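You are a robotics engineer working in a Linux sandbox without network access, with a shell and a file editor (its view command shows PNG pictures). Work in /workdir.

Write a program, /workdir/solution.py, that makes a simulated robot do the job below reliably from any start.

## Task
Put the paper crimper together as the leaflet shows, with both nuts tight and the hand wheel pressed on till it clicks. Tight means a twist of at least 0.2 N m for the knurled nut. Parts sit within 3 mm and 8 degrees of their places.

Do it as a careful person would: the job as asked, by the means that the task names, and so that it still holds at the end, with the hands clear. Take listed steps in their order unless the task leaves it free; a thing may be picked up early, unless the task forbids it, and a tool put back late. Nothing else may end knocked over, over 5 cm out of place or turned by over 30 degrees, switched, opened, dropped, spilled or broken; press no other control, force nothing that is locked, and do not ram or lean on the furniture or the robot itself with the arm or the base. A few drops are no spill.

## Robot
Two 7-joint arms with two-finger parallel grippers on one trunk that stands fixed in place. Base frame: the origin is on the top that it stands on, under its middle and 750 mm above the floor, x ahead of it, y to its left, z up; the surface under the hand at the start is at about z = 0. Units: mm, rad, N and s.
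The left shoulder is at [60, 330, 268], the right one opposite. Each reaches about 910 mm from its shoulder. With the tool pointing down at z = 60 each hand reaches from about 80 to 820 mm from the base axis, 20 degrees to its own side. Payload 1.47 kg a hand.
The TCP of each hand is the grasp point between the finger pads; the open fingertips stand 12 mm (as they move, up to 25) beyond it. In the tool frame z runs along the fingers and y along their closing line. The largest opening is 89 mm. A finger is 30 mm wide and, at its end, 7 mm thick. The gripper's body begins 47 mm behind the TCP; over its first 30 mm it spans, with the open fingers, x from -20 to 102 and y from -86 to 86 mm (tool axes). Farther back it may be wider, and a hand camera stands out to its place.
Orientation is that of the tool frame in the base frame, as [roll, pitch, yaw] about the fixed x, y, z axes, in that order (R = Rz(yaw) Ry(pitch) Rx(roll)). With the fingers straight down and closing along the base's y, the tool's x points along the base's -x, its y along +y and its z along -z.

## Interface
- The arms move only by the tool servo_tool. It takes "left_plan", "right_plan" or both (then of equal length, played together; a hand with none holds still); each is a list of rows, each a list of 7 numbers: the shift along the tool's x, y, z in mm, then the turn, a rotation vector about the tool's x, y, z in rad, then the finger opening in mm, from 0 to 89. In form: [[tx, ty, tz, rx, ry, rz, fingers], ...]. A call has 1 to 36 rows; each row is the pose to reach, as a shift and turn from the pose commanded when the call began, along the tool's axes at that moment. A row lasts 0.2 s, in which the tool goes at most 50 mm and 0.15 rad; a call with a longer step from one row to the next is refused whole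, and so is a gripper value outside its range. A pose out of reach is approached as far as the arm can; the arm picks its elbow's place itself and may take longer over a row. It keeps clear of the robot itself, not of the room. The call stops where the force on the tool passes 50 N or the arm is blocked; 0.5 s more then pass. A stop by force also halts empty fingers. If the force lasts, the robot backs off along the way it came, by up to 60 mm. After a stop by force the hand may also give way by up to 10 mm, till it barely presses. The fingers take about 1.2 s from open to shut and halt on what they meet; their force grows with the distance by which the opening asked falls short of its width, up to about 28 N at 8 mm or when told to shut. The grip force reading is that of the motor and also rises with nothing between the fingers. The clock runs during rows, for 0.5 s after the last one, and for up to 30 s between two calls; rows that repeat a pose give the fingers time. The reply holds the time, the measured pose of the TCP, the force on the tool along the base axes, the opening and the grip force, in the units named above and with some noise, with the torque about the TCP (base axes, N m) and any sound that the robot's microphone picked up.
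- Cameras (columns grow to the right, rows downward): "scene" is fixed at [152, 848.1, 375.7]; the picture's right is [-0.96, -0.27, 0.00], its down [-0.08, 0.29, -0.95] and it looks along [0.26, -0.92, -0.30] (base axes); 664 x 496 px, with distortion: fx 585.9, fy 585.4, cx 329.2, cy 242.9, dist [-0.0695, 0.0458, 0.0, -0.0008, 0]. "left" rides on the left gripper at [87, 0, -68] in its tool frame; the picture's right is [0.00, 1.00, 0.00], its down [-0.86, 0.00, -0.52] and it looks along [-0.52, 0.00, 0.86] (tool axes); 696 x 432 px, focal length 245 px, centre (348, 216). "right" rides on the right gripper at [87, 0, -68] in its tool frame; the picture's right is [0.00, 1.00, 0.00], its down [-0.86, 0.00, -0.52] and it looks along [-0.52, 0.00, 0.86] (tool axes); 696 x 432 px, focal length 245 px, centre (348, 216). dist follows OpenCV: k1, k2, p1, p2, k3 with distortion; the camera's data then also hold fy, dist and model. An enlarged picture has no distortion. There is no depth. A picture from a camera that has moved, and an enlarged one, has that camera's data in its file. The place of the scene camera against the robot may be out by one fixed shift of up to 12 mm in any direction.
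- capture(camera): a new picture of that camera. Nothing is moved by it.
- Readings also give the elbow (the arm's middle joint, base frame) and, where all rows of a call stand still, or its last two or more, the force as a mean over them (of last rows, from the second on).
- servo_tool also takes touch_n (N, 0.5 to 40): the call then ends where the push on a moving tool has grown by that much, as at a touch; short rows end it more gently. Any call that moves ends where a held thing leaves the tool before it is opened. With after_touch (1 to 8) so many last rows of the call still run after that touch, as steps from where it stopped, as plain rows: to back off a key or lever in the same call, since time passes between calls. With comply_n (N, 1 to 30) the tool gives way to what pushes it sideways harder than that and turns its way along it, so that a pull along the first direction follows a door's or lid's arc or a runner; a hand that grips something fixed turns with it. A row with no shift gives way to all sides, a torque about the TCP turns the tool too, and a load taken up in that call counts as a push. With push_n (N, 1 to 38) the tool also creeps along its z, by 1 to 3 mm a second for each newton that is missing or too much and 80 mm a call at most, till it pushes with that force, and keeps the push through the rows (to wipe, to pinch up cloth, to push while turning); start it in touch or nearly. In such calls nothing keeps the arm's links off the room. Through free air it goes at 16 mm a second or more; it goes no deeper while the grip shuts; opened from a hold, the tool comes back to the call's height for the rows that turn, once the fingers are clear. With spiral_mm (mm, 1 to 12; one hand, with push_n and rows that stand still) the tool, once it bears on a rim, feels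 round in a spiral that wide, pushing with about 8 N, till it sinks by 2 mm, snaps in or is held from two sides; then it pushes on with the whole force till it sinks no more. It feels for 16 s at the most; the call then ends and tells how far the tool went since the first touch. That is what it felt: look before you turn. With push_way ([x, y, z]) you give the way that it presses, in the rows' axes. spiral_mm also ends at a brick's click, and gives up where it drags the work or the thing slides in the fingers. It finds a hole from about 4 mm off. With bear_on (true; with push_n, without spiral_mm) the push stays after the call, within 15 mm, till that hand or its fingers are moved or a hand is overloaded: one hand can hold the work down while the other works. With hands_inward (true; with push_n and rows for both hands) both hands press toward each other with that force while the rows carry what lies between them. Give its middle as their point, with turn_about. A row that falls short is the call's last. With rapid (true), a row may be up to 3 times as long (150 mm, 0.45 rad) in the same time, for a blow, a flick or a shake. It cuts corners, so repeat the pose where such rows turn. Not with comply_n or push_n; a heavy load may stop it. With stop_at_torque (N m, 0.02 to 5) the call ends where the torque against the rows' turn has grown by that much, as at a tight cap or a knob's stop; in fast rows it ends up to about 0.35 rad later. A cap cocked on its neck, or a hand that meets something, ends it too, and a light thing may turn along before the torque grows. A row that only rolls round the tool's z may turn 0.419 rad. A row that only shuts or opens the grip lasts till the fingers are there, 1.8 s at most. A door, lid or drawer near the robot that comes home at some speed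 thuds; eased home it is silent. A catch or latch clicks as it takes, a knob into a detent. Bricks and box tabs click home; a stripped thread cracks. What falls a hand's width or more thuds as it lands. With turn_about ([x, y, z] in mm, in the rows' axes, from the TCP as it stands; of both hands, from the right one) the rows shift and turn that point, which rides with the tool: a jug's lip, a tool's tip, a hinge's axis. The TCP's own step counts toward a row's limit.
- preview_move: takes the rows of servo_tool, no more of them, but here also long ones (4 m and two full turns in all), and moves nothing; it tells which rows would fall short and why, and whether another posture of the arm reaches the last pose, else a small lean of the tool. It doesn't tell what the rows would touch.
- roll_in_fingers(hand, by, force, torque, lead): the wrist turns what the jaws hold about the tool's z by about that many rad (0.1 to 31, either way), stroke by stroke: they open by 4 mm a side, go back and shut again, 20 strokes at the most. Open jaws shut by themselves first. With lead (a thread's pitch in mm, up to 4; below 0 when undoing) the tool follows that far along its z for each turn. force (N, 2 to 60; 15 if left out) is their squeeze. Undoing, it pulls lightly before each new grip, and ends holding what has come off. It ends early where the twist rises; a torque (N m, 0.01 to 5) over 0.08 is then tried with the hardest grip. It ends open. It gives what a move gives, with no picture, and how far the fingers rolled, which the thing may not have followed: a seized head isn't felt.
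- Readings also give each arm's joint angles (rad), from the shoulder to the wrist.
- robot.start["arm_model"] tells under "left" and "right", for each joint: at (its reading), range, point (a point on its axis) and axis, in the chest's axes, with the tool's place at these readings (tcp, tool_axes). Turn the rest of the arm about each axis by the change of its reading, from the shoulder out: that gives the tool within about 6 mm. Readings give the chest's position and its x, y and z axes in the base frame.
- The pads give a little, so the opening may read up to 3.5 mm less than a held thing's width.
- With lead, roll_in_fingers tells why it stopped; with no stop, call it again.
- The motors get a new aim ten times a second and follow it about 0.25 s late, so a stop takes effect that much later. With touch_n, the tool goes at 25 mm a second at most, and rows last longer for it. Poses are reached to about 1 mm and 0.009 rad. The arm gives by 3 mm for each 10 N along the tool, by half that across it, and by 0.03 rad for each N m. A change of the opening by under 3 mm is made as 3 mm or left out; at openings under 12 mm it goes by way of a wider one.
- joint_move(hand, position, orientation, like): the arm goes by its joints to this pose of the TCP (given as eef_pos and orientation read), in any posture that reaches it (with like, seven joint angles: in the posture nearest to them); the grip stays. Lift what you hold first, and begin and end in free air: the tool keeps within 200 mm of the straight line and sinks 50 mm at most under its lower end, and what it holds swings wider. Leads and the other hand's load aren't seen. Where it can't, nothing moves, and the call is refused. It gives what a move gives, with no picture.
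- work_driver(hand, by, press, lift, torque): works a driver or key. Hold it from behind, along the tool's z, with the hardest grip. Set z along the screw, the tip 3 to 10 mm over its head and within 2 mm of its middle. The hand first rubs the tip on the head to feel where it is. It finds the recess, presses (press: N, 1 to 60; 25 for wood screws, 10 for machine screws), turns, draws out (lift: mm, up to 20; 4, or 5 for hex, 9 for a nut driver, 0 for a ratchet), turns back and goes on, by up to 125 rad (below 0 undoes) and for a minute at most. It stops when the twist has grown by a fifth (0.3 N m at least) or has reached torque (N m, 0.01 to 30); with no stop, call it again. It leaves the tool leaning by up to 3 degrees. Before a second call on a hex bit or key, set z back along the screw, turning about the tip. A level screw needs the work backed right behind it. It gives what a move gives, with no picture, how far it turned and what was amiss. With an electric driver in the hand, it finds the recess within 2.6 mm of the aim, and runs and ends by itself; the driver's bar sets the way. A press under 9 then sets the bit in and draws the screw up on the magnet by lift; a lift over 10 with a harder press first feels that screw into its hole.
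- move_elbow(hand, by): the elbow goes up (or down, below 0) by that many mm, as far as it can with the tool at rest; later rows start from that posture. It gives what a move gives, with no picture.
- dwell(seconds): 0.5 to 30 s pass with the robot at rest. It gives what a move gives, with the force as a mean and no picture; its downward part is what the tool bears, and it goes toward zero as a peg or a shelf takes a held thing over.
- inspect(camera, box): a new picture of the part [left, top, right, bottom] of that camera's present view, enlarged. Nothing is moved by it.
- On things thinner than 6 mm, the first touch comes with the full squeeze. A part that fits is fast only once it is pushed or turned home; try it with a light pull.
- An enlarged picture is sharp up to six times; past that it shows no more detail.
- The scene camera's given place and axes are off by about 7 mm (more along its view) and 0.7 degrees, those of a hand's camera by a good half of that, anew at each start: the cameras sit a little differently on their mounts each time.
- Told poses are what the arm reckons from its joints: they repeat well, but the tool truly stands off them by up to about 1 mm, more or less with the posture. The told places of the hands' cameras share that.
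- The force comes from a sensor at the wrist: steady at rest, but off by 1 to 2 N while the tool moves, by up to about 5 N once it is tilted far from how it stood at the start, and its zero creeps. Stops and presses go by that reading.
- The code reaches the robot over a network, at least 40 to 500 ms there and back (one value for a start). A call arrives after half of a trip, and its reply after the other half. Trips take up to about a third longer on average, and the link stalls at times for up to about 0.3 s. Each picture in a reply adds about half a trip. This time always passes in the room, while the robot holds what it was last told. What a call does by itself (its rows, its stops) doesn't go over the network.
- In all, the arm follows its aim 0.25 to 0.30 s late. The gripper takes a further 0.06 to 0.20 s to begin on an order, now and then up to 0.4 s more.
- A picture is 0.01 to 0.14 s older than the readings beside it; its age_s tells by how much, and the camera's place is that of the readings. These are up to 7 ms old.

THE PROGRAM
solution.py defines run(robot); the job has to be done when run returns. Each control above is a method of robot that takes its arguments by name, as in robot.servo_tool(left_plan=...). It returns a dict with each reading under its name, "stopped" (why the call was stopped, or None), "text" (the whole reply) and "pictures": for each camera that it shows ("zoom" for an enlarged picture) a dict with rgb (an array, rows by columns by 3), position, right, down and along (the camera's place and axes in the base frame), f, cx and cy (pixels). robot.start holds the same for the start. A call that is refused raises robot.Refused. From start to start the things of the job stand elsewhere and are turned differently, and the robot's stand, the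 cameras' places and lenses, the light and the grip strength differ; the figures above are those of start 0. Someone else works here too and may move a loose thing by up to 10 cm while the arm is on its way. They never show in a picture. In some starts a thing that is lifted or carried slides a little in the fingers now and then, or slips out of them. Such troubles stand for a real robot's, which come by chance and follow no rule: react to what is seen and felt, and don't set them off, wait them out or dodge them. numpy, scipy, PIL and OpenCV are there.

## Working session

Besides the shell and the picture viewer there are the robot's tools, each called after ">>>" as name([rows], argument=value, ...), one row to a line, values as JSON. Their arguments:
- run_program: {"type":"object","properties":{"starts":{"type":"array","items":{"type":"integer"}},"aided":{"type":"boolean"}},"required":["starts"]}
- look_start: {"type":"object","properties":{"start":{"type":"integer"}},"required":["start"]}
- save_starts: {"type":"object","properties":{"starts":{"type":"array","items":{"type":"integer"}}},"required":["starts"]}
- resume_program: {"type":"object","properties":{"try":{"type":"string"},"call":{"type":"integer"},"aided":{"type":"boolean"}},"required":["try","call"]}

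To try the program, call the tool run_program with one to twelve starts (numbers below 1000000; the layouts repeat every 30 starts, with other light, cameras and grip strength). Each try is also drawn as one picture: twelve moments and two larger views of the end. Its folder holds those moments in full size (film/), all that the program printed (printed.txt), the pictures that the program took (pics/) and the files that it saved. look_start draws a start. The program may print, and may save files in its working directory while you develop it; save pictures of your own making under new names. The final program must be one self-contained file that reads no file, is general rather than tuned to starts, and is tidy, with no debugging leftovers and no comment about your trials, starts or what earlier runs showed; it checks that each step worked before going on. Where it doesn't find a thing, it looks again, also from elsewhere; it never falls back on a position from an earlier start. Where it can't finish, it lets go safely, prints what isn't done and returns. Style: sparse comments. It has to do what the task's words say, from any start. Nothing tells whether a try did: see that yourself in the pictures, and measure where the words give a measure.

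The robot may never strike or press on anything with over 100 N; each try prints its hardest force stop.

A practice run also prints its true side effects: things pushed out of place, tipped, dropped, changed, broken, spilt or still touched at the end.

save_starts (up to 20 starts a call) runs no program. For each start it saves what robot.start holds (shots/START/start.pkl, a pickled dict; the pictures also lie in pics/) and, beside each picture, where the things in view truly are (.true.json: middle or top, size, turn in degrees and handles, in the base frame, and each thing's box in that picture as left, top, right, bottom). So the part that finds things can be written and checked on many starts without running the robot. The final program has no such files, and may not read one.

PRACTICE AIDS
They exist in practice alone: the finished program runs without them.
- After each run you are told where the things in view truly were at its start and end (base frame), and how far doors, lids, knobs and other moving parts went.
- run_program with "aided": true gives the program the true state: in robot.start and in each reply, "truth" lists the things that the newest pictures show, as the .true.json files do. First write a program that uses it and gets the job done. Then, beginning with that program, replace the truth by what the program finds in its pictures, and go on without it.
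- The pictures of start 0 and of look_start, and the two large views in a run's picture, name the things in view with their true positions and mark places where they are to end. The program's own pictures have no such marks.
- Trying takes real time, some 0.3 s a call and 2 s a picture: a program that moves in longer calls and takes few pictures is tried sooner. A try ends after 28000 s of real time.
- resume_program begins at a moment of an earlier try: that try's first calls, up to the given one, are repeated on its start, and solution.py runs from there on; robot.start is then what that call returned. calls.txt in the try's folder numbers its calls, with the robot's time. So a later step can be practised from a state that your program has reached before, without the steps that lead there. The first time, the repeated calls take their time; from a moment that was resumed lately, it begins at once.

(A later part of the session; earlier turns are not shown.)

```bash
cd /workdir; ls; cat src/a_geom.py
```

```text
dev
pics
runs
shots
solution.py
src
start0
tab.py
truth.pkl
"""Assembles the paper crimper: blocks, rollers, bridge plate, nuts and hand wheel."""
import itertools

import cv2
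import numpy as np
from scipy import ndimage
from scipy.spatial.transform import Rotation

X, Y, Z = np.eye(3)
DOWN = np.diag([-1.0, 1.0, -1.0])


class Failed(Exception):
    """A step did not work this time."""


# ---------------------------------------------------------------- poses

def rot(v):
    return cv2.Rodrigues(np.asarray(v, float))[0]


def rotvec(R):
    return Rotation.from_matrix(R).as_rotvec()


def unit(v):
    return v / np.maximum(np.linalg.norm(v, axis=-1, keepdims=True), 1e-9)


def pose(p=(0, 0, 0), R=np.eye(3)):
    T = np.eye(4)
    T[:3, :3], T[:3, 3] = R, p
    return T


def turn(v):
    return pose(R=rot(v))


def inv(T):
    return pose(-T[:3, :3].T @ T[:3, 3], T[:3, :3].T)


def apply(T, points):
    return np.asarray(points, float) @ T[:3, :3].T + T[:3, 3]


def shifted(T, d):
    return pose(T[:3, 3] + d, T[:3, :3])


def nudged(T, d):
    return pose(T[:3, 3] + d[:3], rot(d[3:6]) @ T[:3, :3])


def between(A, B):
    return np.r_[B[:3, 3] - A[:3, 3], rotvec(B[:3, :3] @ A[:3, :3].T)]


def apart(A, B):
    d = between(A, B)
    return np.linalg.norm(d[:3]), np.linalg.norm(d[3:])


def align(a, b):
    """The least rotation that takes direction a to direction b."""
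    axis = np.cross(a, b)
    if np.linalg.norm(axis) < 1e-9:
        axis = np.cross(a, [0.6, 0.8, 0.01])
    return rot(unit(axis) * np.arccos(np.clip(np.dot(a, b), -1, 1)))


def ring(n):
    a = np.arange(n) * 2 * np.pi / n
    return np.c_[np.cos(a), np.sin(a), np.zeros(n)]


def ry(a):
    c, s, o = np.cos(a), np.sin(a), np.zeros_like(a)
    return np.stack([c, o, s, o, o + 1, o, -s, o, c], -1).reshape(-1, 3, 3)


def rz(a):
    c, s, o = np.cos(a), np.sin(a), np.zeros_like(a)
    return np.stack([c, -s, o, s, c, o, o, o, o + 1], -1).reshape(-1, 3, 3)


# ---------------------------------------------------------------- shapes

class Shape:
    """Boxes (middle, size, rounding), cylinders along z (x, y, z0, z1, radius, rounding)
    and hole rims (x, y, z, radius; below 0 on an underside)."""

    def __init__(self, boxes=(), cylinders=(), holes=(), step=2.5):
        self.boxes = np.array(boxes, float).reshape(-1, 7)
        self.cylinders = np.array(cylinders, float).reshape(-1, 6)
        rows = []

        def add(p, tangent, face_a, face_b, radius):
            rows.append(np.c_[np.hstack(np.broadcast_arrays(p, tangent, face_a, face_b)), np.full(len(p), radius)])

        def along(length):
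            n = max(2, int(length / step))
            return ((np.arange(n)[:, None] + 0.5) / n * 2 - 1) * (1 - min(0.3, 2 / length))

        for box in self.boxes:
            half = np.diag(box[3:6] / 2 - box[6])
            for i, u, v in itertools.product(range(3), (-1, 1), (-1, 1)):
                t, a, b = half[i], u * half[i - 1], v * half[i - 2]
                add(box[:3] + a + b + along(box[3 + i]) * t, unit(t), unit(a), unit(b), box[6])
        for x, y, z0, z1, radius, r in self.cylinders:
            n = ring(max(16, int(7 * radius / step)))
            for z, u in ((z0 + r, -1), (z1 - r, 1)):
                add([x, y, z] + n * (radius - r), np.cross(Z, n), n, u * Z, r)
                add([x, y, (z0 + z1) / 2] + along(z1 - z0) * Z * ((z1 - z0) / 2 - r), u * Z, 0 * Z, 0 * Z, radius)
        for x, y, z, radius in holes:
            n = ring(max(24, int(10 * abs(radius) / step)))
            add([x, y, z] + n * abs(radius), np.cross(Z, n), np.sign(radius) * Z, np.sign(radius) * Z, 0)
        self.p, self.t, self.a, self.b, self.r = np.split(np.vstack(rows), [3, 6, 9, 12], axis=1)
        self.solids = [b[:3] + b[3:6] / 2 * list(itertools.product((-1, 1), repeat=3)) for b in self.boxes]
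        self.solids += [np.vstack([[x, y, z] + ring(16) * radius for z in (z0, z1)])
                        for x, y, z0, z1, radius, _ in self.cylinders]
        self.corners = np.vstack(self.solids)
        self.middle = (self.corners.min(0) + self.corners.max(0)) / 2
        self.radius = np.linalg.norm(self.corners - self.middle, axis=1).max()

    def edges(self, eye):
        """Edge points as seen from eye: their places, which face it, which are mere creases."""
        view = unit(eye - self.p)
        a, b = (self.a * view).sum(1), (self.b * view).sum(1)
        out, mid = unit(np.cross(self.t, view)), self.a + self.b
        out *= np.where((out * mid).sum(1) < 0, -1, 1)[:, None]
        crease = np.minimum(a, b) > 0.08
        out[crease] = unit(mid[crease])
        return self.p + self.r * out, (np.maximum(a, b) > 0.08) | ~mid.any(1), crease & (self.r[:, 0] > 0)

    def hides(self, points, eye, grow=-0.35):
        d = eye - points
        d[np.abs(d) < 1e-6] = 1e-6
        hidden = np.zeros(len(points), bool)
        if len(self.boxes):
            mid = (self.boxes[:, :3] - points[:, None]) / d[:, None]
            half = (self.boxes[:, 3:6] / 2 + grow - 0.3 * self.boxes[:, 6:]) / np.abs(d[:, None])
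            near, far = (mid - half).max(2), (mid + half).min(2)
            hidden |= ((near < far) & (far > 0) & (near < 1)).any(1)
        if len(self.cylinders):
            c = self.cylinders
            g = grow - 0.3 * c[:, 5]
            e = points[:, None, :2] - c[:, :2]
            a, b = (d[:, :2] ** 2).sum(1)[:, None], (e * d[:, None, :2]).sum(2)
            root = np.sqrt(np.maximum(b * b - a * ((e * e).sum(2) - (c[:, 4] + g) ** 2), 0))
            z0, z1 = (c[:, 2] - g - points[:, 2:]) / d[:, 2:], (c[:, 3] + g - points[:, 2:]) / d[:, 2:]
            near, far = np.maximum((-b - root) / a, np.minimum(z0, z1)), np.minimum((root - b) / a, np.maximum(z0, z1))
            hidden |= ((near < far) & (far > 0) & (near < 1)).any(1)
        return hidden


SLOT_X, POST_Y = 50.0, 17.2
BASE_TOP, POST_TOP, STUD_TOP = 12.0, 111.5, 138.5
ENDS = (-1, 1)

FRAME = Shape([[0, 0, BASE_TOP / 2, 150, 110, BASE_TOP, 1.5]]
              + [[u * SLOT_X, v * POST_Y, POST_TOP / 2 + 1, 11.8, 17.7, POST_TOP - 2, 1] for u in ENDS for v in ENDS],
              [[u * SLOT_X, u * POST_Y, POST_TOP - 2, STUD_TOP, 4, 1.5] for u in ENDS], step=4)
BLOCK = Shape([[u * 8.2, 0, 0, 3.25, 26, 26, 0.8] for u in ENDS] + [[0, 0, 0, 13.2, 15.6, 26, 0.8]], step=1.5)
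NUT = Shape(cylinders=[[0, 0, -3, 9.5, 13.1, 1], [0, 0, -9.5, -2.5, 8, 0.5]],
            holes=[[0, 0, 9.5, 4.35], [0, 0, -9.5, -4.35]], step=1.5)
BRIDGE = Shape([[0, 0, 4.5, 128, 52, 9, 0.01], [0, 0, 15, 32, 14.2, 26, 2]],
               holes=[[u * SLOT_X, u * POST_Y, 9, 4.75] for u in ENDS], step=3)
TOP_ROLLER = Shape(cylinders=[[0, 0, -39, 39, 15, 1.5], [0, 0, -59.5, -37, 7.7, 0.5], [0, 0, 37, 59.5, 7.7, 0.5]], step=2)
DRIVE_ROLLER = Shape(cylinders=[[0, 0, -39, 39, 15, 1.5], [0, 0, -59.5, -37, 7.7, 0.5], [0, 0, 37, 65.4, 7.7, 0.5],
                                [0, 0, 63, 82, 5, 0.8]], step=2)
WHEEL = Shape(cylinders=[[0, 0, -9.5, 9.5, 22.5, 2.5], [0, 0, -15.5, -8, 12, 0.5]], step=2)


def fingertip(opening):
    return np.sqrt(55 ** 2 - (opening / 2 - 9) ** 2) - 29.9


def gripper_boxes(opening):
    """The hand in its tool frame, the two pads first."""
    w, tip = opening / 2, fingertip(opening)
    link = 0.36 * opening + 56
    boxes = [[0, u * (w + 3.3), tip - 20.5, 31, 6.6, 41] for u in ENDS]
    for u in ENDS:
        boxes += [[0, u * (w + 9.5), tip - 25, 16, 6, 32], [0, u * (w + 12), tip - 57, 28, 20, 36],
                  [0, u * (w + 20 + link) / 2, tip - 72, 12, link - w - 20, 42]]
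    boxes += [[6, 0, -75, 54, 106, 54], [0, 0, -132, 76, 106, 62], [0, 0, -215, 86, 90, 104],
              [-43, 0, -102, 26, 32, 44], [91, 0, -84, 38, 30, 37], [55, 0, -109, 40, 12, 40]]
    return np.c_[boxes, np.zeros(len(boxes))]
```

```bash
cd /workdir; cat src/b_vision.py src/c_arm.py
```

```text
# ---------------------------------------------------------------- fitting shapes to pictures

OPPONENT = np.array([[0.33, 0.34, 0.33], [0.9, -0.9, 0], [0.35, 0.35, -0.7]])
COARSE = (8, 8, 5, 5, 3, 3, 2, 1.2, 0.8)
NEAR = (4, 3, 2, 2, 1.2, 0.8)
FINE = (1.5, 1, 0.7, 0.5)


class View:
    """One picture of a hand's camera."""

    def __init__(self, picture, arm):
        u, _, v = np.linalg.svd(np.c_[picture["right"], picture["down"], picture["along"]])
        self.told = pose(picture["position"], u @ v)
        self.T = self.told @ arm.mount
        self.tool = self.told @ inv(CAMERA)
        self.fingers = Shape(gripper_boxes(arm.opening)[:9], step=50)
        self.f, self.centre = picture["f"], np.array([picture["cx"], picture["cy"]]) - 0.5
        self.rgb = picture["rgb"]
        self.size = np.array(self.rgb.shape[1::-1])
        self.tones = cv2.GaussianBlur(cv2.transform(self.rgb.astype(np.float32), OPPONENT), (0, 0), 0.8)

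    @property
    def eye(self):
        return self.T[:3, 3]

    def project(self, points):
        q = (points - self.eye) @ self.T[:3, :3]
        return self.centre + self.f * q[..., :2] / np.maximum(q[..., 2:], 1), q

    def on_plane(self, pixel, z):
        ray = self.T[:3, :3] @ np.r_[(np.asarray(pixel) - self.centre) / self.f, 1]
        return self.eye + ray * (z - self.eye[2]) / ray[2]

    def match(self, shape, T, reach, others=()):
        """For each visible edge point of the shape, the offset in mm to the best edge of the picture within reach."""
        eye = apply(inv(T), self.eye)
        points, facing, crease = shape.edges(eye)
        i = np.flatnonzero(facing)
        i = i[~shape.hides(points[i], eye)]
        world = apply(T, points[i])
        uv, q = self.project(world)
        seen = (q[:, 2] > 20) & (uv > 3).all(1) & (uv < self.size - 4).all(1)
        for other, place in [(self.fingers, self.tool), *others]:
            back = inv(place)
            seen &= ~other.hides(apply(back, world), apply(back, self.eye), 0.6)
        if seen.sum() < 8:
            return None
        i, world, uv, q = i[seen], world[seen], uv[seen], q[seen]
        t = unit(self.project(world + 0.1 * shape.t[i] @ T[:3, :3].T)[0] - uv)
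        n = np.c_[-t[:, 1], t[:, 0]]
        span = int(np.clip(reach * self.f / q[:, 2].mean(), 3, 60))
        k = np.arange(-span - 2, span + 3)
        grid = uv[:, None, None] + k[:, None, None] * n[:, None, None] + np.c_[[-2, 0, 2]] * t[:, None, None]
        profile = cv2.remap(self.tones, grid.astype(np.float32).reshape(len(i), -1, 2), None, cv2.INTER_LINEAR,
                            borderMode=cv2.BORDER_REPLICATE).reshape(len(i), len(k), 3, 3).sum(2) / 3
        g = np.linalg.norm(profile[:, 2:] - profile[:, :-2], axis=2) / 2
        peak = g[:, 1:-1] * ((g[:, 1:-1] >= g[:, :-2]) & (g[:, 1:-1] > g[:, 2:])) * 60 / (profile[:, 2:-2, 0] + 30)
        j = (peak / (peak + 4) * np.exp(-0.5 * (k[2:-2] / (0.7 * span)) ** 2)).argmax(1)
        row = np.arange(len(j))
        a, b, c = g[row, j], g[row, j + 1], g[row, j + 2]
        offset = j - span + np.clip(0.5 * (a - c) / np.minimum(a - 2 * b + c, -1e-6), -0.5, 0.5)
        strength = peak[row, j] ** 2 / (peak[row, j] ** 2 + 4)
        way = np.c_[n, -(n * q[:, :2]).sum(1) / q[:, 2]] @ self.T[:3, :3].T
        return world, way, offset * q[:, 2] / self.f, strength, np.where(crease[i], 0.25, 1.0)


def robust_step(J, r, w, reach, stiffness, pull):
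    x = np.zeros(J.shape[1])
    for scale in (1, 0.5, 0.3):
        u = w / (1 + ((r - J @ x) / (scale * reach)) ** 2) ** 2
        x = np.linalg.solve((J.T * u) @ J + stiffness, (J.T * u) @ r + pull)
    return x


def fit(shape, T, views, reaches=NEAR, others=(), prior=None, slack=0.35):
    """Fits the pose of a shape to the edges in the views. Gives it with the share of edges that agree.
    prior: a pose, the axes to judge in, and the expected error along and about each of them."""
    for reach in reaches:
        found = [m for m in (view.match(shape, T, reach, others) for view in views) if m]
        if not found:
            return T, 0.0
        world, way, r, strength, weight = map(np.concatenate, zip(*found))
        J = np.c_[way, np.cross(world - T[:3, 3], way)]
        stiffness, pull = np.diag([0.01] * 3 + [0.03 * shape.radius ** 2] * 3), np.zeros(6)
        if prior:
            axes = np.kron(np.eye(2), prior[1])
            hold = axes @ np.diag(0.3 / np.square(prior[2])) @ axes.T
            stiffness, pull = stiffness + hold, hold @ between(T, prior[0])
        x = robust_step(J, r, strength * weight, reach, stiffness, pull)
        T = nudged(T, x)
    return T, float((strength * weight * np.exp(-0.5 * ((r - J @ x) / slack) ** 2)).sum() / weight.sum())


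def calibrate(views, T):
    """The camera's true place on its mount and the frame's pose, from views of the frame."""
    mount = np.eye(4)
    for reach in (10, 8, 6, 5, 4, 3, 2, 2, 1.2, 0.8):
        rows = []
        for view in views:
            view.T = view.told @ mount
            found = view.match(FRAME, T, reach)
            if found:
                world, way, r, strength, weight = found
                R = view.told[:3, :3]
                rows.append(np.c_[way, np.cross(world - T[:3, 3], way), -way @ R,
                                  -np.cross(world - view.eye, way) @ R, r, strength * weight])
        rows = np.vstack(rows)
        hold = np.r_[np.zeros(6), np.full(3, 0.3 / 4 ** 2), np.full(3, 0.3 / 0.01 ** 2)]
        x = robust_step(rows[:, :12], rows[:, 12], rows[:, 13], reach, np.diag(hold + 1e-3),
                        hold * np.r_[np.zeros(6), -between(np.eye(4), mount)])
        T, mount = nudged(T, x[:6]), nudged(mount, x[6:])
    for view in views:
        view.T = view.told @ mount
    return mount, T


# ---------------------------------------------------------------- the arms

CAMERA = pose([86.6, 0, -67.5], np.c_[Y, [-0.856, 0, -0.517], [-0.517, 0, 0.856]])
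UPPER_ARM, FOREARM = np.array([52.5, 0, 293]), np.array([-77.5, 0, 342.5])


class Arm:
    def __init__(self, robot, side):
        self.robot, self.side = robot, side
        model = robot.start["arm_model"][side]
        self.limits = np.array(model["range"])
        self.shoulder = np.array(robot.start["chest position"]) + model["point"][0]
        self.mirror = np.where(np.arange(7) % 2, 1, np.sign(model["axis"][0][2]))
        self.mount = np.eye(4)
        self.read(robot.start)
        self.asked = 89.0

    def read(self, reply):
        def get(name):
            return np.array(reply[f"{self.side}_{name}"], float)
        self.T = pose(get("eef_pos"), Rotation.from_euler("xyz", get("orientation")).as_matrix())
        self.joints, self.opening = get("joint angles"), float(get("opening"))
        self.force, self.torque = get("ft_force"), get("torque")
        return reply

    def postures(self, T):
        """Joint angles, elbow and wrist for each of a range of angles of the last joint."""
        q7 = np.linspace(-2.9, 2.9, 59)
        R6 = T[:3, :3] @ rz(np.pi - q7)
        wrist = T[:3, 3] - 150 * T[:3, 2] + R6 @ [76, 0, -97]
        d = wrist - self.shoulder
        a, b = np.linalg.norm(UPPER_ARM), np.linalg.norm(FOREARM)
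        with np.errstate(invalid="ignore"):
            q4 = (np.arccos(((d * d).sum(1) - a * a - b * b) / (2 * a * b))
                  + np.arctan2(UPPER_ARM[0], UPPER_ARM[2]) - np.arctan2(FOREARM[0], FOREARM[2]))
            v = ry(-q4) @ UPPER_ARM + FOREARM
            d6 = np.einsum("nij,ni->nj", R6, d)
            q6 = np.arctan2(-d6[:, 0], d6[:, 2]) - np.arccos(v[:, 2] / np.hypot(d6[:, 0], d6[:, 2]))
        R5 = R6 @ ry(-q6)
        d5 = np.einsum("nij,ni->nj", R5, d) * np.sign(v[:, :1])
        q5 = -np.arctan2(d5[:, 1], d5[:, 0])
        R3 = R5 @ rz(-q5) @ ry(-q4)
        w = np.where(R3[:, 2, 0] < 0, 1, -1)
        q = np.c_[np.arctan2(w * R3[:, 1, 2], w * R3[:, 0, 2]), w * np.arccos(np.clip(R3[:, 2, 2], -1, 1)),
                  np.arctan2(w * R3[:, 2, 1], -w * R3[:, 2, 0]), q4, q5, q6, q7]
        return q * self.mirror, self.shoulder + R3 @ UPPER_ARM, wrist

    def posture(self, T):
        """The easiest posture for a pose and its strain, which is infinite where there is none."""
        q, elbow, wrist = self.postures(T)
        room = np.minimum(q - self.limits[:, 0], self.limits[:, 1] - q).min(1)
        strain = (4 * np.maximum(0.3 - room, 0) + np.maximum(540 - elbow[:, 2], 0) / 150
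                  + 0.3 * np.abs(q[:, 4]) + 2 * np.maximum(0.5 - q[:, 5], 0))
        strain[~((room > 0.03) & (q[:, 5] > 0.15) & (elbow[:, 2] > 300) & (wrist[:, 2] > 130))] = np.inf
        best = strain.argmin()
        return q[best], strain[best]

    def rows(self, targets, step, opening):
        rows, last, back = [], self.T, inv(self.T)
        for target in targets:
            d = between(last, target)
            n = max(1, int(np.ceil(max(np.linalg.norm(d[:3]) / step, np.linalg.norm(d[3:]) / 0.13))))
            for k in range(1, n + 1):
                T = back @ nudged(last, d * k / n)
                rows.append([*map(float, T[:3, 3]), *map(float, rotvec(T[:3, :3])), float(opening)])
            last = target
        return rows

    def play(self, rows, **options):
        return self.read(self.robot.servo_tool(**{self.side + "_plan": rows}, **options))

    def move(self, *targets, step=30, opening=None, rest=1, **options):
        """Goes in straight lines through the poses, step mm a row."""
        self.asked = self.asked if opening is None else opening
        rows = self.rows(targets, step, self.asked)
        while len(rows) + rest > 36:
            step *= 1.15
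            rows = self.rows(targets, step, self.asked)
        return self.play(rows + rows[-1:] * rest, **options)

    def grip(self, opening):
        self.asked = float(np.clip(opening, 0, 89))
        return self.play([[0.0] * 6 + [self.asked]] * 3)

    def wait(self, seconds=0.5):
        return self.read(self.robot.dwell(seconds=seconds))

    def jump(self, T, like):
        angles = Rotation.from_matrix(T[:3, :3]).as_euler("xyz")
        return self.read(self.robot.joint_move(hand=self.side, position=T[:3, 3].tolist(),
                                               orientation=angles.tolist(), like=like.tolist()))

    def capture(self):
        return View(self.robot.capture(camera=self.side)["pictures"][self.side], self)

    def look(self, points, border=6.0):
        """An enlarged picture that holds the points."""
        q = apply(inv(self.T @ CAMERA @ self.mount), np.reshape(points, (-1, 3)))
        depth = np.maximum(q[:, 2:], 30)
        uv, size = 245 * q[:, :2] / depth + [348, 216], np.array([696, 432])
        scale = np.clip(((np.ptp(uv, axis=0) + 490 * border / depth.mean()) / size).max(), 1 / 6, 1)
        half = size * scale / 2
        mid = np.clip((uv.min(0) + uv.max(0)) / 2, half, size - half)
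        box = np.r_[mid - half, mid + half].round().astype(int).tolist()
        return View(self.robot.inspect(camera=self.side, box=box)["pictures"]["zoom"], self)
```

```bash
cd /workdir; cat dev/dbg.py dev/x0.py dev/e1.py dev/mk dev/t2.py; head -80 runs/010_start2/printed.txt
```

```text
import pickle, time
np.set_printoptions(precision=2,suppress=True,linewidth=170)
def drawv(v,items,others=()):
    im=v.rgb[:,:,::-1].copy()
    for m,T in items:
        M=v.match(m,T,1,others)
        if M is None: continue
        for p,w in zip(v.project(M[0])[0],M[4]): cv2.circle(im,tuple(int(round(x)) for x in p),1,(255,0,255) if w<1 else (0,0,255),-1)
    return im
def sheet(ims,nc,name,sc=1):
    ims=[cv2.resize(i,None,fx=sc,fy=sc,interpolation=cv2.INTER_AREA) for i in ims]
    while len(ims)%nc: ims.append(ims[0]*0)
    cv2.imwrite(name,np.vstack([np.hstack(ims[i:i+nc]) for i in range(0,len(ims),nc)]))
def fmt(T): return f"{T[:3,3].round(2)} {np.degrees(Rotation.from_matrix(T[:3,:3]).as_euler('xyz')).round(2)}"

def truth(r,name):
    return [t for t in r.get('truth',[]) if t['name']==name]
def travel(a,T,h=210):
    if a.T[2,3]<h-5: a.move(shifted(a.T,Z*(h-a.T[2,3])))
    H=shifted(T,Z*max(0,h-T[2,3])); q,s=a.posture(H)
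    a.jump(H,q)
    if T[2,3]<h: a.move(T)
def tool(p,yaw,tilt=0): return pose(p,rot(Z*yaw)@rot(Y*tilt)@DOWN)
def calib(a,F):
    vs=[]; c=F[:3,3]; sg=1 if a.side=='left' else -1
    for dx,dy,z,yaw,t in((60,sg*200,260,-sg*.5+3.14-sg*1.0,0),(40,0,260,3.14,.2),(0,-sg*90,230,sg*1.0,0),(130,-sg*20,230,3.14,-.3),(0,sg*80,220,-sg*2.2,-.2)):
        T=tool(c+[dx,dy,z],yaw,t); q,s=a.posture(T)
        if s==np.inf: print('skip'); continue
        a.jump(T,q); a.wait(); vs.append(a.look(apply(F,FRAME.corners),10))
    a.mount,F=calibrate(vs,F); print(a.side,'mount',fmt(a.mount),'frame',fmt(F),[round(fit(FRAME,F,[v],(.5,))[1],2) for v in vs])
    for i,v in enumerate(vs): pickle.dump((v.rgb,v.told,v.f,v.centre),open(f'cal_{a.side}{i}.pk','wb'))
    return F
IMS=[]
def see(a,shape,T,reach=NEAR,others=(),prior=None,views=(),border=8):
    v=a.look(apply(T,shape.corners),border)
    T,s=fit(shape,T,[v,*views],reach,others,prior); IMS.append(drawv(v,[(shape,T)],others)); cv2.imwrite(f'see{len(IMS):02d}.png',IMS[-1])
    return T,s,v
def locate(a,shape,T,yaw):
    c=T[:3,3]; vs=[]
    for d,t in((0,0),(1.3,0.1)):
        P=tool([max(c[0],250),c[1],200],yaw+d,t); travel(a,P,200); a.wait(); vs.append(a.look(apply(T,shape.corners),10))
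    T,s=fit(shape,T,vs,NEAR+FINE); print('located',fmt(T),round(s,2)); return T
def grasp(shape,T,G,a,op,back=50):
    P=T@G; travel(a,shifted(P,Z*back)); a.grip(op)
    T2,s,v=see(a,shape,T,prior=(T,np.eye(3),[1,1,.3,.005,.005,.02])); print('pre',fmt(T2),round(s,2)); P=T2@G
    a.move(shifted(P,Z*15),step=15); r=a.move(P,step=5,touch_n=6); print('down',r['stopped'],between(P,a.T))
    r=a.grip(0); print('gripped',a.opening,r[a.side+'_grip_force'],a.force)
    T3,s,v=see(a,shape,T2,prior=(T2,np.eye(3),[1,1,.2,.005,.005,.03])); H=inv(v.tool)@T3; print('on table',between(inv(G),H),round(s,2))
    a.move(shifted(P,Z*40),step=8); a.wait(); print('weight',a.force)
    return H
def inhand(a,shape,H,sig=(1,.2,1,.01,.03,.01),others=()):
    T=a.T@H; T,s,v=see(a,shape,T,(2,1.5)+FINE,others,prior=(T,a.T[:3,:3],sig),border=5); H2=inv(v.tool)@T; print('in hand',between(H,H2),round(s,2)); return H2
def seeframe(a,F,others):
    F2,s,v=see(a,FRAME,F,(2,1.5)+FINE,others,prior=(F,np.eye(3),[3,3,1,.004,.004,.03])); print('frame',between(F,F2),round(s,2)); return F2
def settle(a,P):
    for i in range(3):
        a.move(P,step=10); d=between(a.T,P)
        if np.abs(d[:3]).max()<.15 and np.abs(d[3:]).max()<.003: break
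    print('settle',i,d[:3],d[3:]*1000)
def lower(a,P,touch=3,step=3):
    r=a.move(P,step=step,touch_n=touch); print('lower',r['stopped'],between(P,a.T)[:3],a.force,a.torque); return r
def run(robot):
    L,R=Arm(robot,'left'),Arm(robot,'right')
    F=pose([225,-3,0],rot(Z*np.radians(98)))
    travel(R,tool([250,-450,300],3.14-.5)); FL=calib(L,F)
    travel(L,tool([250,450,300],3.14+.5)); F=calib(R,F)
    pickle.dump((L.mount,R.mount,FL,F),open('cal.pk','wb'))
    for k,(c,yaw,tilt) in enumerate((([335,-212,22],141,-.75),([358,-419,22],160,0))):
        T=locate(R,BLOCK,pose(c,rot(Z*np.radians(yaw))),2.5)
        G0=tool([0,0,0],np.pi/2,tilt)@pose([0,0,-24 if tilt else -22])
        Gs=[G0,turn(Z*np.pi)@G0]
        G=min(Gs,key=lambda G:R.posture(T@G)[1]); print([R.posture(T@G)[1] for G in Gs])
        H=grasp(BLOCK,T,G,R,36); H=inhand(R,BLOCK,H)
        u=ENDS[k]
        opts=[pose([u*SLOT_X,0,0],rot(Z*a)) for a in(0,np.pi)]
        st=[R.posture(F@pose([0,0,130])@o@inv(H))[1] for o in opts]; print(st); o=opts[int(np.argmin(st))]
        def at(z,dx=0,dy=0): return F@pose([dx,dy,z])@o@inv(H)
        travel(R,at(165)); R.move(at(130),step=10)
        for i in range(2):
            F=seeframe(R,F,[(BLOCK,R.T@H)]); H=inhand(R,BLOCK,H,others=[(FRAME,F)]); settle(R,at(128))
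        for dx,dy in((0,1.5),(0,1.0),(0,-1.0),(0,.7),(0,-.7),(1.5,0),(-1.5,0),(1,0),(-1,0),(0,0)):
            R.move(at(128,dx,dy),step=5); print(dx,dy,end=' '); lower(R,at(119,dx,dy),2,1.5)
            R.move(at(128,dx,dy),step=5)
        H=inhand(R,BLOCK,H,others=[(FRAME,F)])
        zs=(100,70,40,23) if tilt else (100,68)
        for z in zs: lower(R,at(z),4,5)
        r=R.grip(30); print(r['text'][-200:])
        R.move(R.T@pose([0,0,-70]))
        see(R,BLOCK,F@pose([u*50,0,25]),others=[(FRAME,F)]); T,s,v=see(R,BLOCK,F@pose([u*50,0,25]),others=[(FRAME,F)]); print('placed',fmt(inv(F)@T),s)
    R.move(shifted(R.T,Z*80)); R.look(apply(F,FRAME.corners))
#!/bin/sh
cd /workdir; cat src/a_geom.py src/b_vision.py src/c_arm.py dev/dbg.py dev/x0.py dev/e1.py > solution.py
exec(open('/workdir/src/a_geom.py').read()+open('/workdir/src/b_vision.py').read()+open('/workdir/src/c_arm.py').read()+open('/workdir/dev/dbg.py').read())
class Rb: pass
rb=Rb(); rb.start=pickle.load(open('/workdir/shots/0/start.pkl','rb'))
if __name__=='__main__':
  import k0
  for h in('left','right'):
    a=Arm(rb,h); c=k0.Chain(rb.start,h)
    for p,yaw,t in(([300,0,200],2,0),([300,-100,30],-2,.6),([500,0,100],3,0),([185,330 if h=='left' else -330,30],3.14,-.4)):
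        T=pose(p,rot(Z*yaw)@rot(Y*t)@DOWN); t0=time.time(); q,s=a.posture(T); print(q,s,np.abs(c.fk(q)[0]-T).max(),time.time()-t0)
  a=Arm(rb,'right')
  vs=[View(pickle.load(open(f'/workdir/runs/007_start0/fr{k:02d}.pkl','rb')),a) for k in(0,3,6,9)]
  t0=time.time(); m,T=calibrate(vs,pose([259,-33,0],rot([0,0,np.radians(-172)]))); print(fmt(m),fmt(T),time.time()-t0,fit(FRAME,T,vs,FINE)[1])
left mount [-0.44  0.65 -2.35] [-0.13  0.56  0.13] frame [225.76  -3.6   -0.19] [ 0.11 -0.02 98.54] [0.2, 0.69, 0.64, 0.64, 0.63]
right mount [ 2.03 -0.59 -2.6 ] [ 0.21 -0.02 -0.  ] frame [224.91  -2.76   0.99] [ 0.07 -0.1  98.42] [0.3, 0.67, 0.6, 0.65, 0.74]
located [ 334.97 -212.19   22.62] [ -0.23  -0.34 141.26] 0.82
[np.float64(0.19411532599436138), np.float64(inf)]
pre [ 335.42 -212.03   22.47] [ -0.22  -0.29 141.22] 0.88
down None [ 0.1   0.09  0.2  -0.   -0.    0.  ]
gripped 19.6 27.9 [0.1 0.  0.3]
on table [-0.16  0.08  0.08  0.   -0.   -0.  ] 0.88
weight [ 0.3  0.3 -0.6]
in hand [ 0.01 -0.14  0.02  0.    0.    0.  ] 0.93
[np.float64(0.06408488998201739), np.float64(0.49891475058747137)]
frame [ 0.83  0.03  0.51  0.   -0.   -0.  ] 0.78
in hand [-0.1  -0.06  0.51 -0.    0.    0.  ] 0.83
settle 2 [-0.25 -0.38 -0.37] [ 1.48  1.98 -2.23]
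frame [ 0.16  0.    0.05 -0.   -0.   -0.  ] 0.79
in hand [-0.19 -0.44  0.27  0.    0.    0.  ] 0.87
settle 2 [ 0.   -0.36  0.03] [ 0.58 -3.42 -1.41]
0 1.5 lower stopped in row 7 (right hand): the force on the tool changed by as much as was asked; the commanded pose now lies on the row's line, as far along as the tool got [-0.12  0.06  1.87] [-0.1  1.   0.3] [ 0.    0.04 -0.01]
0 1.0 lower stopped in row 7 (right hand): the force on the tool changed by as much as was asked; the commanded pose now lies on the row's line, as far along as the tool got [-0.02  0.09  2.07] [ 0.   0.9 -0.2] [ 0.04 -0.02 -0.02]
0 -1.0 lower stopped in row 7 (right hand): the force on the tool changed by as much as was asked; the commanded pose now lies on the row's line, as far along as the tool got [-1.6   0.3   1.57] [-1.4  0.3 -1.3] [-0.01  0.02 -0.02]
0 0.7 lower None [-0.32  0.55  0.17] [ 0.1  0.2 -0.6] [-0.02 -0.02  0.01]
0 -0.7 lower stopped in row 7 (right hand): the force on the tool changed by as much as was asked; the commanded pose now lies on the row's line, as far along as the tool got [-0.4   0.35  2.47] [ 0.3  0.3 -0.7] [-0.04  0.01  0.01]
1.5 0 lower None [-0.39 -0.24  0.27] [-0.3 -0.2 -0.8] [0. 0. 0.]
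-1.5 0 lower stopped in row 7 (right hand): the force on the tool changed by as much as was asked; the commanded pose now lies on the row's line, as far along as the tool got [0.18 1.03 2.67] [-0.2  0.9  0.1] [ 0.03  0.02 -0.03]
1 0 lower stopped in row 8 (right hand): the force on the tool changed by as much as was asked; the commanded pose now lies on the row's line, as far along as the tool got [-0.57 -0.14  1.27] [ 0.1 -0.2 -0.6] [ 0.    0.02 -0.03]
-1 0 lower stopped in row 6 (right hand): the force on the tool changed by as much as was asked; the commanded pose now lies on the row's line, as far along as the tool got [ 0.65 -0.26  3.97] [ 0.2 -0.2 -0.6] [ 0.02  0.01 -0.03]
0 0 lower None [-0.01  0.15  0.37] [-0.5  0.7 -0.9] [ 0.01  0.05 -0.04]
in hand [-0.18 -0.27  0.12  0.    0.    0.01] 0.82
lower stopped in row 7 (right hand): the force on the tool changed by as much as was asked; the commanded pose now lies on the row's line, as far along as the tool got [-0.77  0.45 -0.48] [ 0.1  0.9 -0.9] [ 0.    0.02 -0.04]
lower None [-1.09  0.4   0.22] [-2.6  0.4  0.1] [-0.02 -0.03 -0.01]
lower stopped in row 8 (right hand): the force on the tool changed by as much as was asked; the commanded pose now lies on the row's line, as far along as the tool got [-1.11  0.45  5.82] [-1.1  1.2 -1. ] [ 0.02 -0.03 -0.06]
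lower stopped in row 6 (right hand): the force on the tool changed by as much as was asked; the commanded pose now lies on the row's line, as far along as the tool got [-1.02  0.53  2.82] [-0.9 -0.2  1.5] [-0.03 -0.01  0.  ]

right_elbow: [262.0, -322.0, 487.0]
right joints allow a turn about the tool's z of: [2.618, -4.538]
chest position: [-0.1, 0.0, 268.0]
chest axes: [[1.0, 0.0, 0.0], [0.0, 1.0, 0.0], [0.0, 0.0, 1.0]]
placed [-50.63   1.4   25.5 ] [0.67 0.04 1.69] 0.8940838400245993
located [ 357.84 -419.5    22.84] [ -0.16  -0.19 159.21] 0.73
[np.float64(0.08089273788090257), np.float64(0.095236163430669)]
pre [ 358.05 -419.14   22.75] [ -0.19  -0.1  159.53] 0.84
down None [-0.26  0.52 -0.05  0.    0.   -0.01]
gripped 19.6 27.9 [-0.1  0.1  0.7]
on table [-0.29 -0.34 -0.15 -0.01  0.   -0.01] 0.82
weight [ 0.   0.  -0.8]
in hand [ 0.2  -0.08 -0.24  0.   -0.    0.  ] 0.79
[np.float64(0.013093205880303913), np.float64(0.0018719153288544975)]
frame [-0.77  0.34 -0.53  0.   -0.    0.  ] 0.69
in hand [ 0.   -0.01  0.04  0.    0.01  0.  ] 0.78
settle 2 [-0.29  0.51 -0.15] [-2.22 -4.16 -6.04]
frame [-0.12  0.02  0.08 -0.    0.   -0.  ] 0.69
in hand [-0.13 -0.01  0.1   0.    0.01  0.  ] 0.78
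settle 2 [ 0.87 -0.22  0.43] [-0.28  2.03  0.64]
0 1.5 lower stopped in row 7 (right hand): the force on the tool changed by as much as was asked; the commanded pose now lies on the row's line, as far along as the tool got [ 0.01 -0.18  3.97] [ 0.   0.4 -0.7] [-0.07  0.01  0.01]
0 1.0 lower None [ 0.41  0.05 -0.03] [ 0.6  0.3 -0.5] [-0.1  -0.03  0.01]
0 -1.0 lower stopped in row 7 (right hand): the force on the tool changed by as much as was asked; the commanded pose now lies on the row's line, as far along as the tool got [-0.27 -0.24  2.97] [-0.7 -0.5  0.1] [ 0.   -0.01  0.  ]
0 0.7 lower stopped in row 7 (right hand): the force on the tool changed by as much as was asked; the commanded pose now lies on the row's line, as far along as the tool got [-0.18 -0.3   3.37] [ 0.1  0.  -0.9] [-0.02  0.04 -0.02]
0 -0.7 lower stopped in row 6 (right hand): the force on the tool changed by as much as was asked; the commanded pose now lies on the row's line, as far along as the tool got [0.13 0.   3.57] [-1.1  0.2  0.6] [-0.07 -0.02  0.  ]
1.5 0 lower stopped in row 6 (right hand): the force on the tool changed by as much as was asked; the commanded pose now lies on the row's line, as far along as the tool got [ 0.44 -0.58  3.77] [ 0.  -0.4 -0.5] [-0.09  0.03  0.02]
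-1.5 0 lower None [-0.09  0.39 -0.23] [-0.4  0.6 -0.5] [-0.06 -0.03  0.01]
1 0 lower stopped in row 5 (right hand): the force on the tool changed by as much as was asked; the commanded pose now lies on the row's line, as far along as the tool got [-0.13  0.31  4.27] [ 0.1 -0.6 -0.5] [-0.07 -0.01  0.01]
-1 0 lower stopped in row 7 (right hand): the force on the tool changed by as much as was asked; the commanded pose now lies on the row's line, as far along as the tool got [0.18 0.59 2.97] [-0.2  0.3 -0.8] [-0.05 -0.02  0.01]
0 0 lower None [ 0.02 -0.8   0.47] [ 0.1  0.2 -0.8] [-0.05  0.02  0.  ]
in hand [-0.21  0.38  0.2  -0.    0.   -0.  ] 0.82
lower None [ 0.16 -0.57 -0.02] [-0.1  0.6 -0.4] [-0.05 -0.03 -0.01]
lower stopped in row 8 (right hand): the force on the tool changed by as much as was asked; the commanded pose now lies on the row's line, as far along as the tool got [-0.06 -0.43  2.08] [-0.1 -0.7  0.7] [0.   0.02 0.  ]
]
right_elbow: [81.9, -277.0, 560.1]
right joints allow a turn about the tool's z of: [5.061, -0.873]
chest position: [-0.1, 0.0, 268.0]
chest axes: [[1.0, 0.0, 0.0], [0.0, 1.0, 0.0], [0.0, 0.0, 1.0]]
placed [50.36 -8.92  8.7 ] [ 9.81 -1.1   0.3 ] 0.9426050085580187
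```

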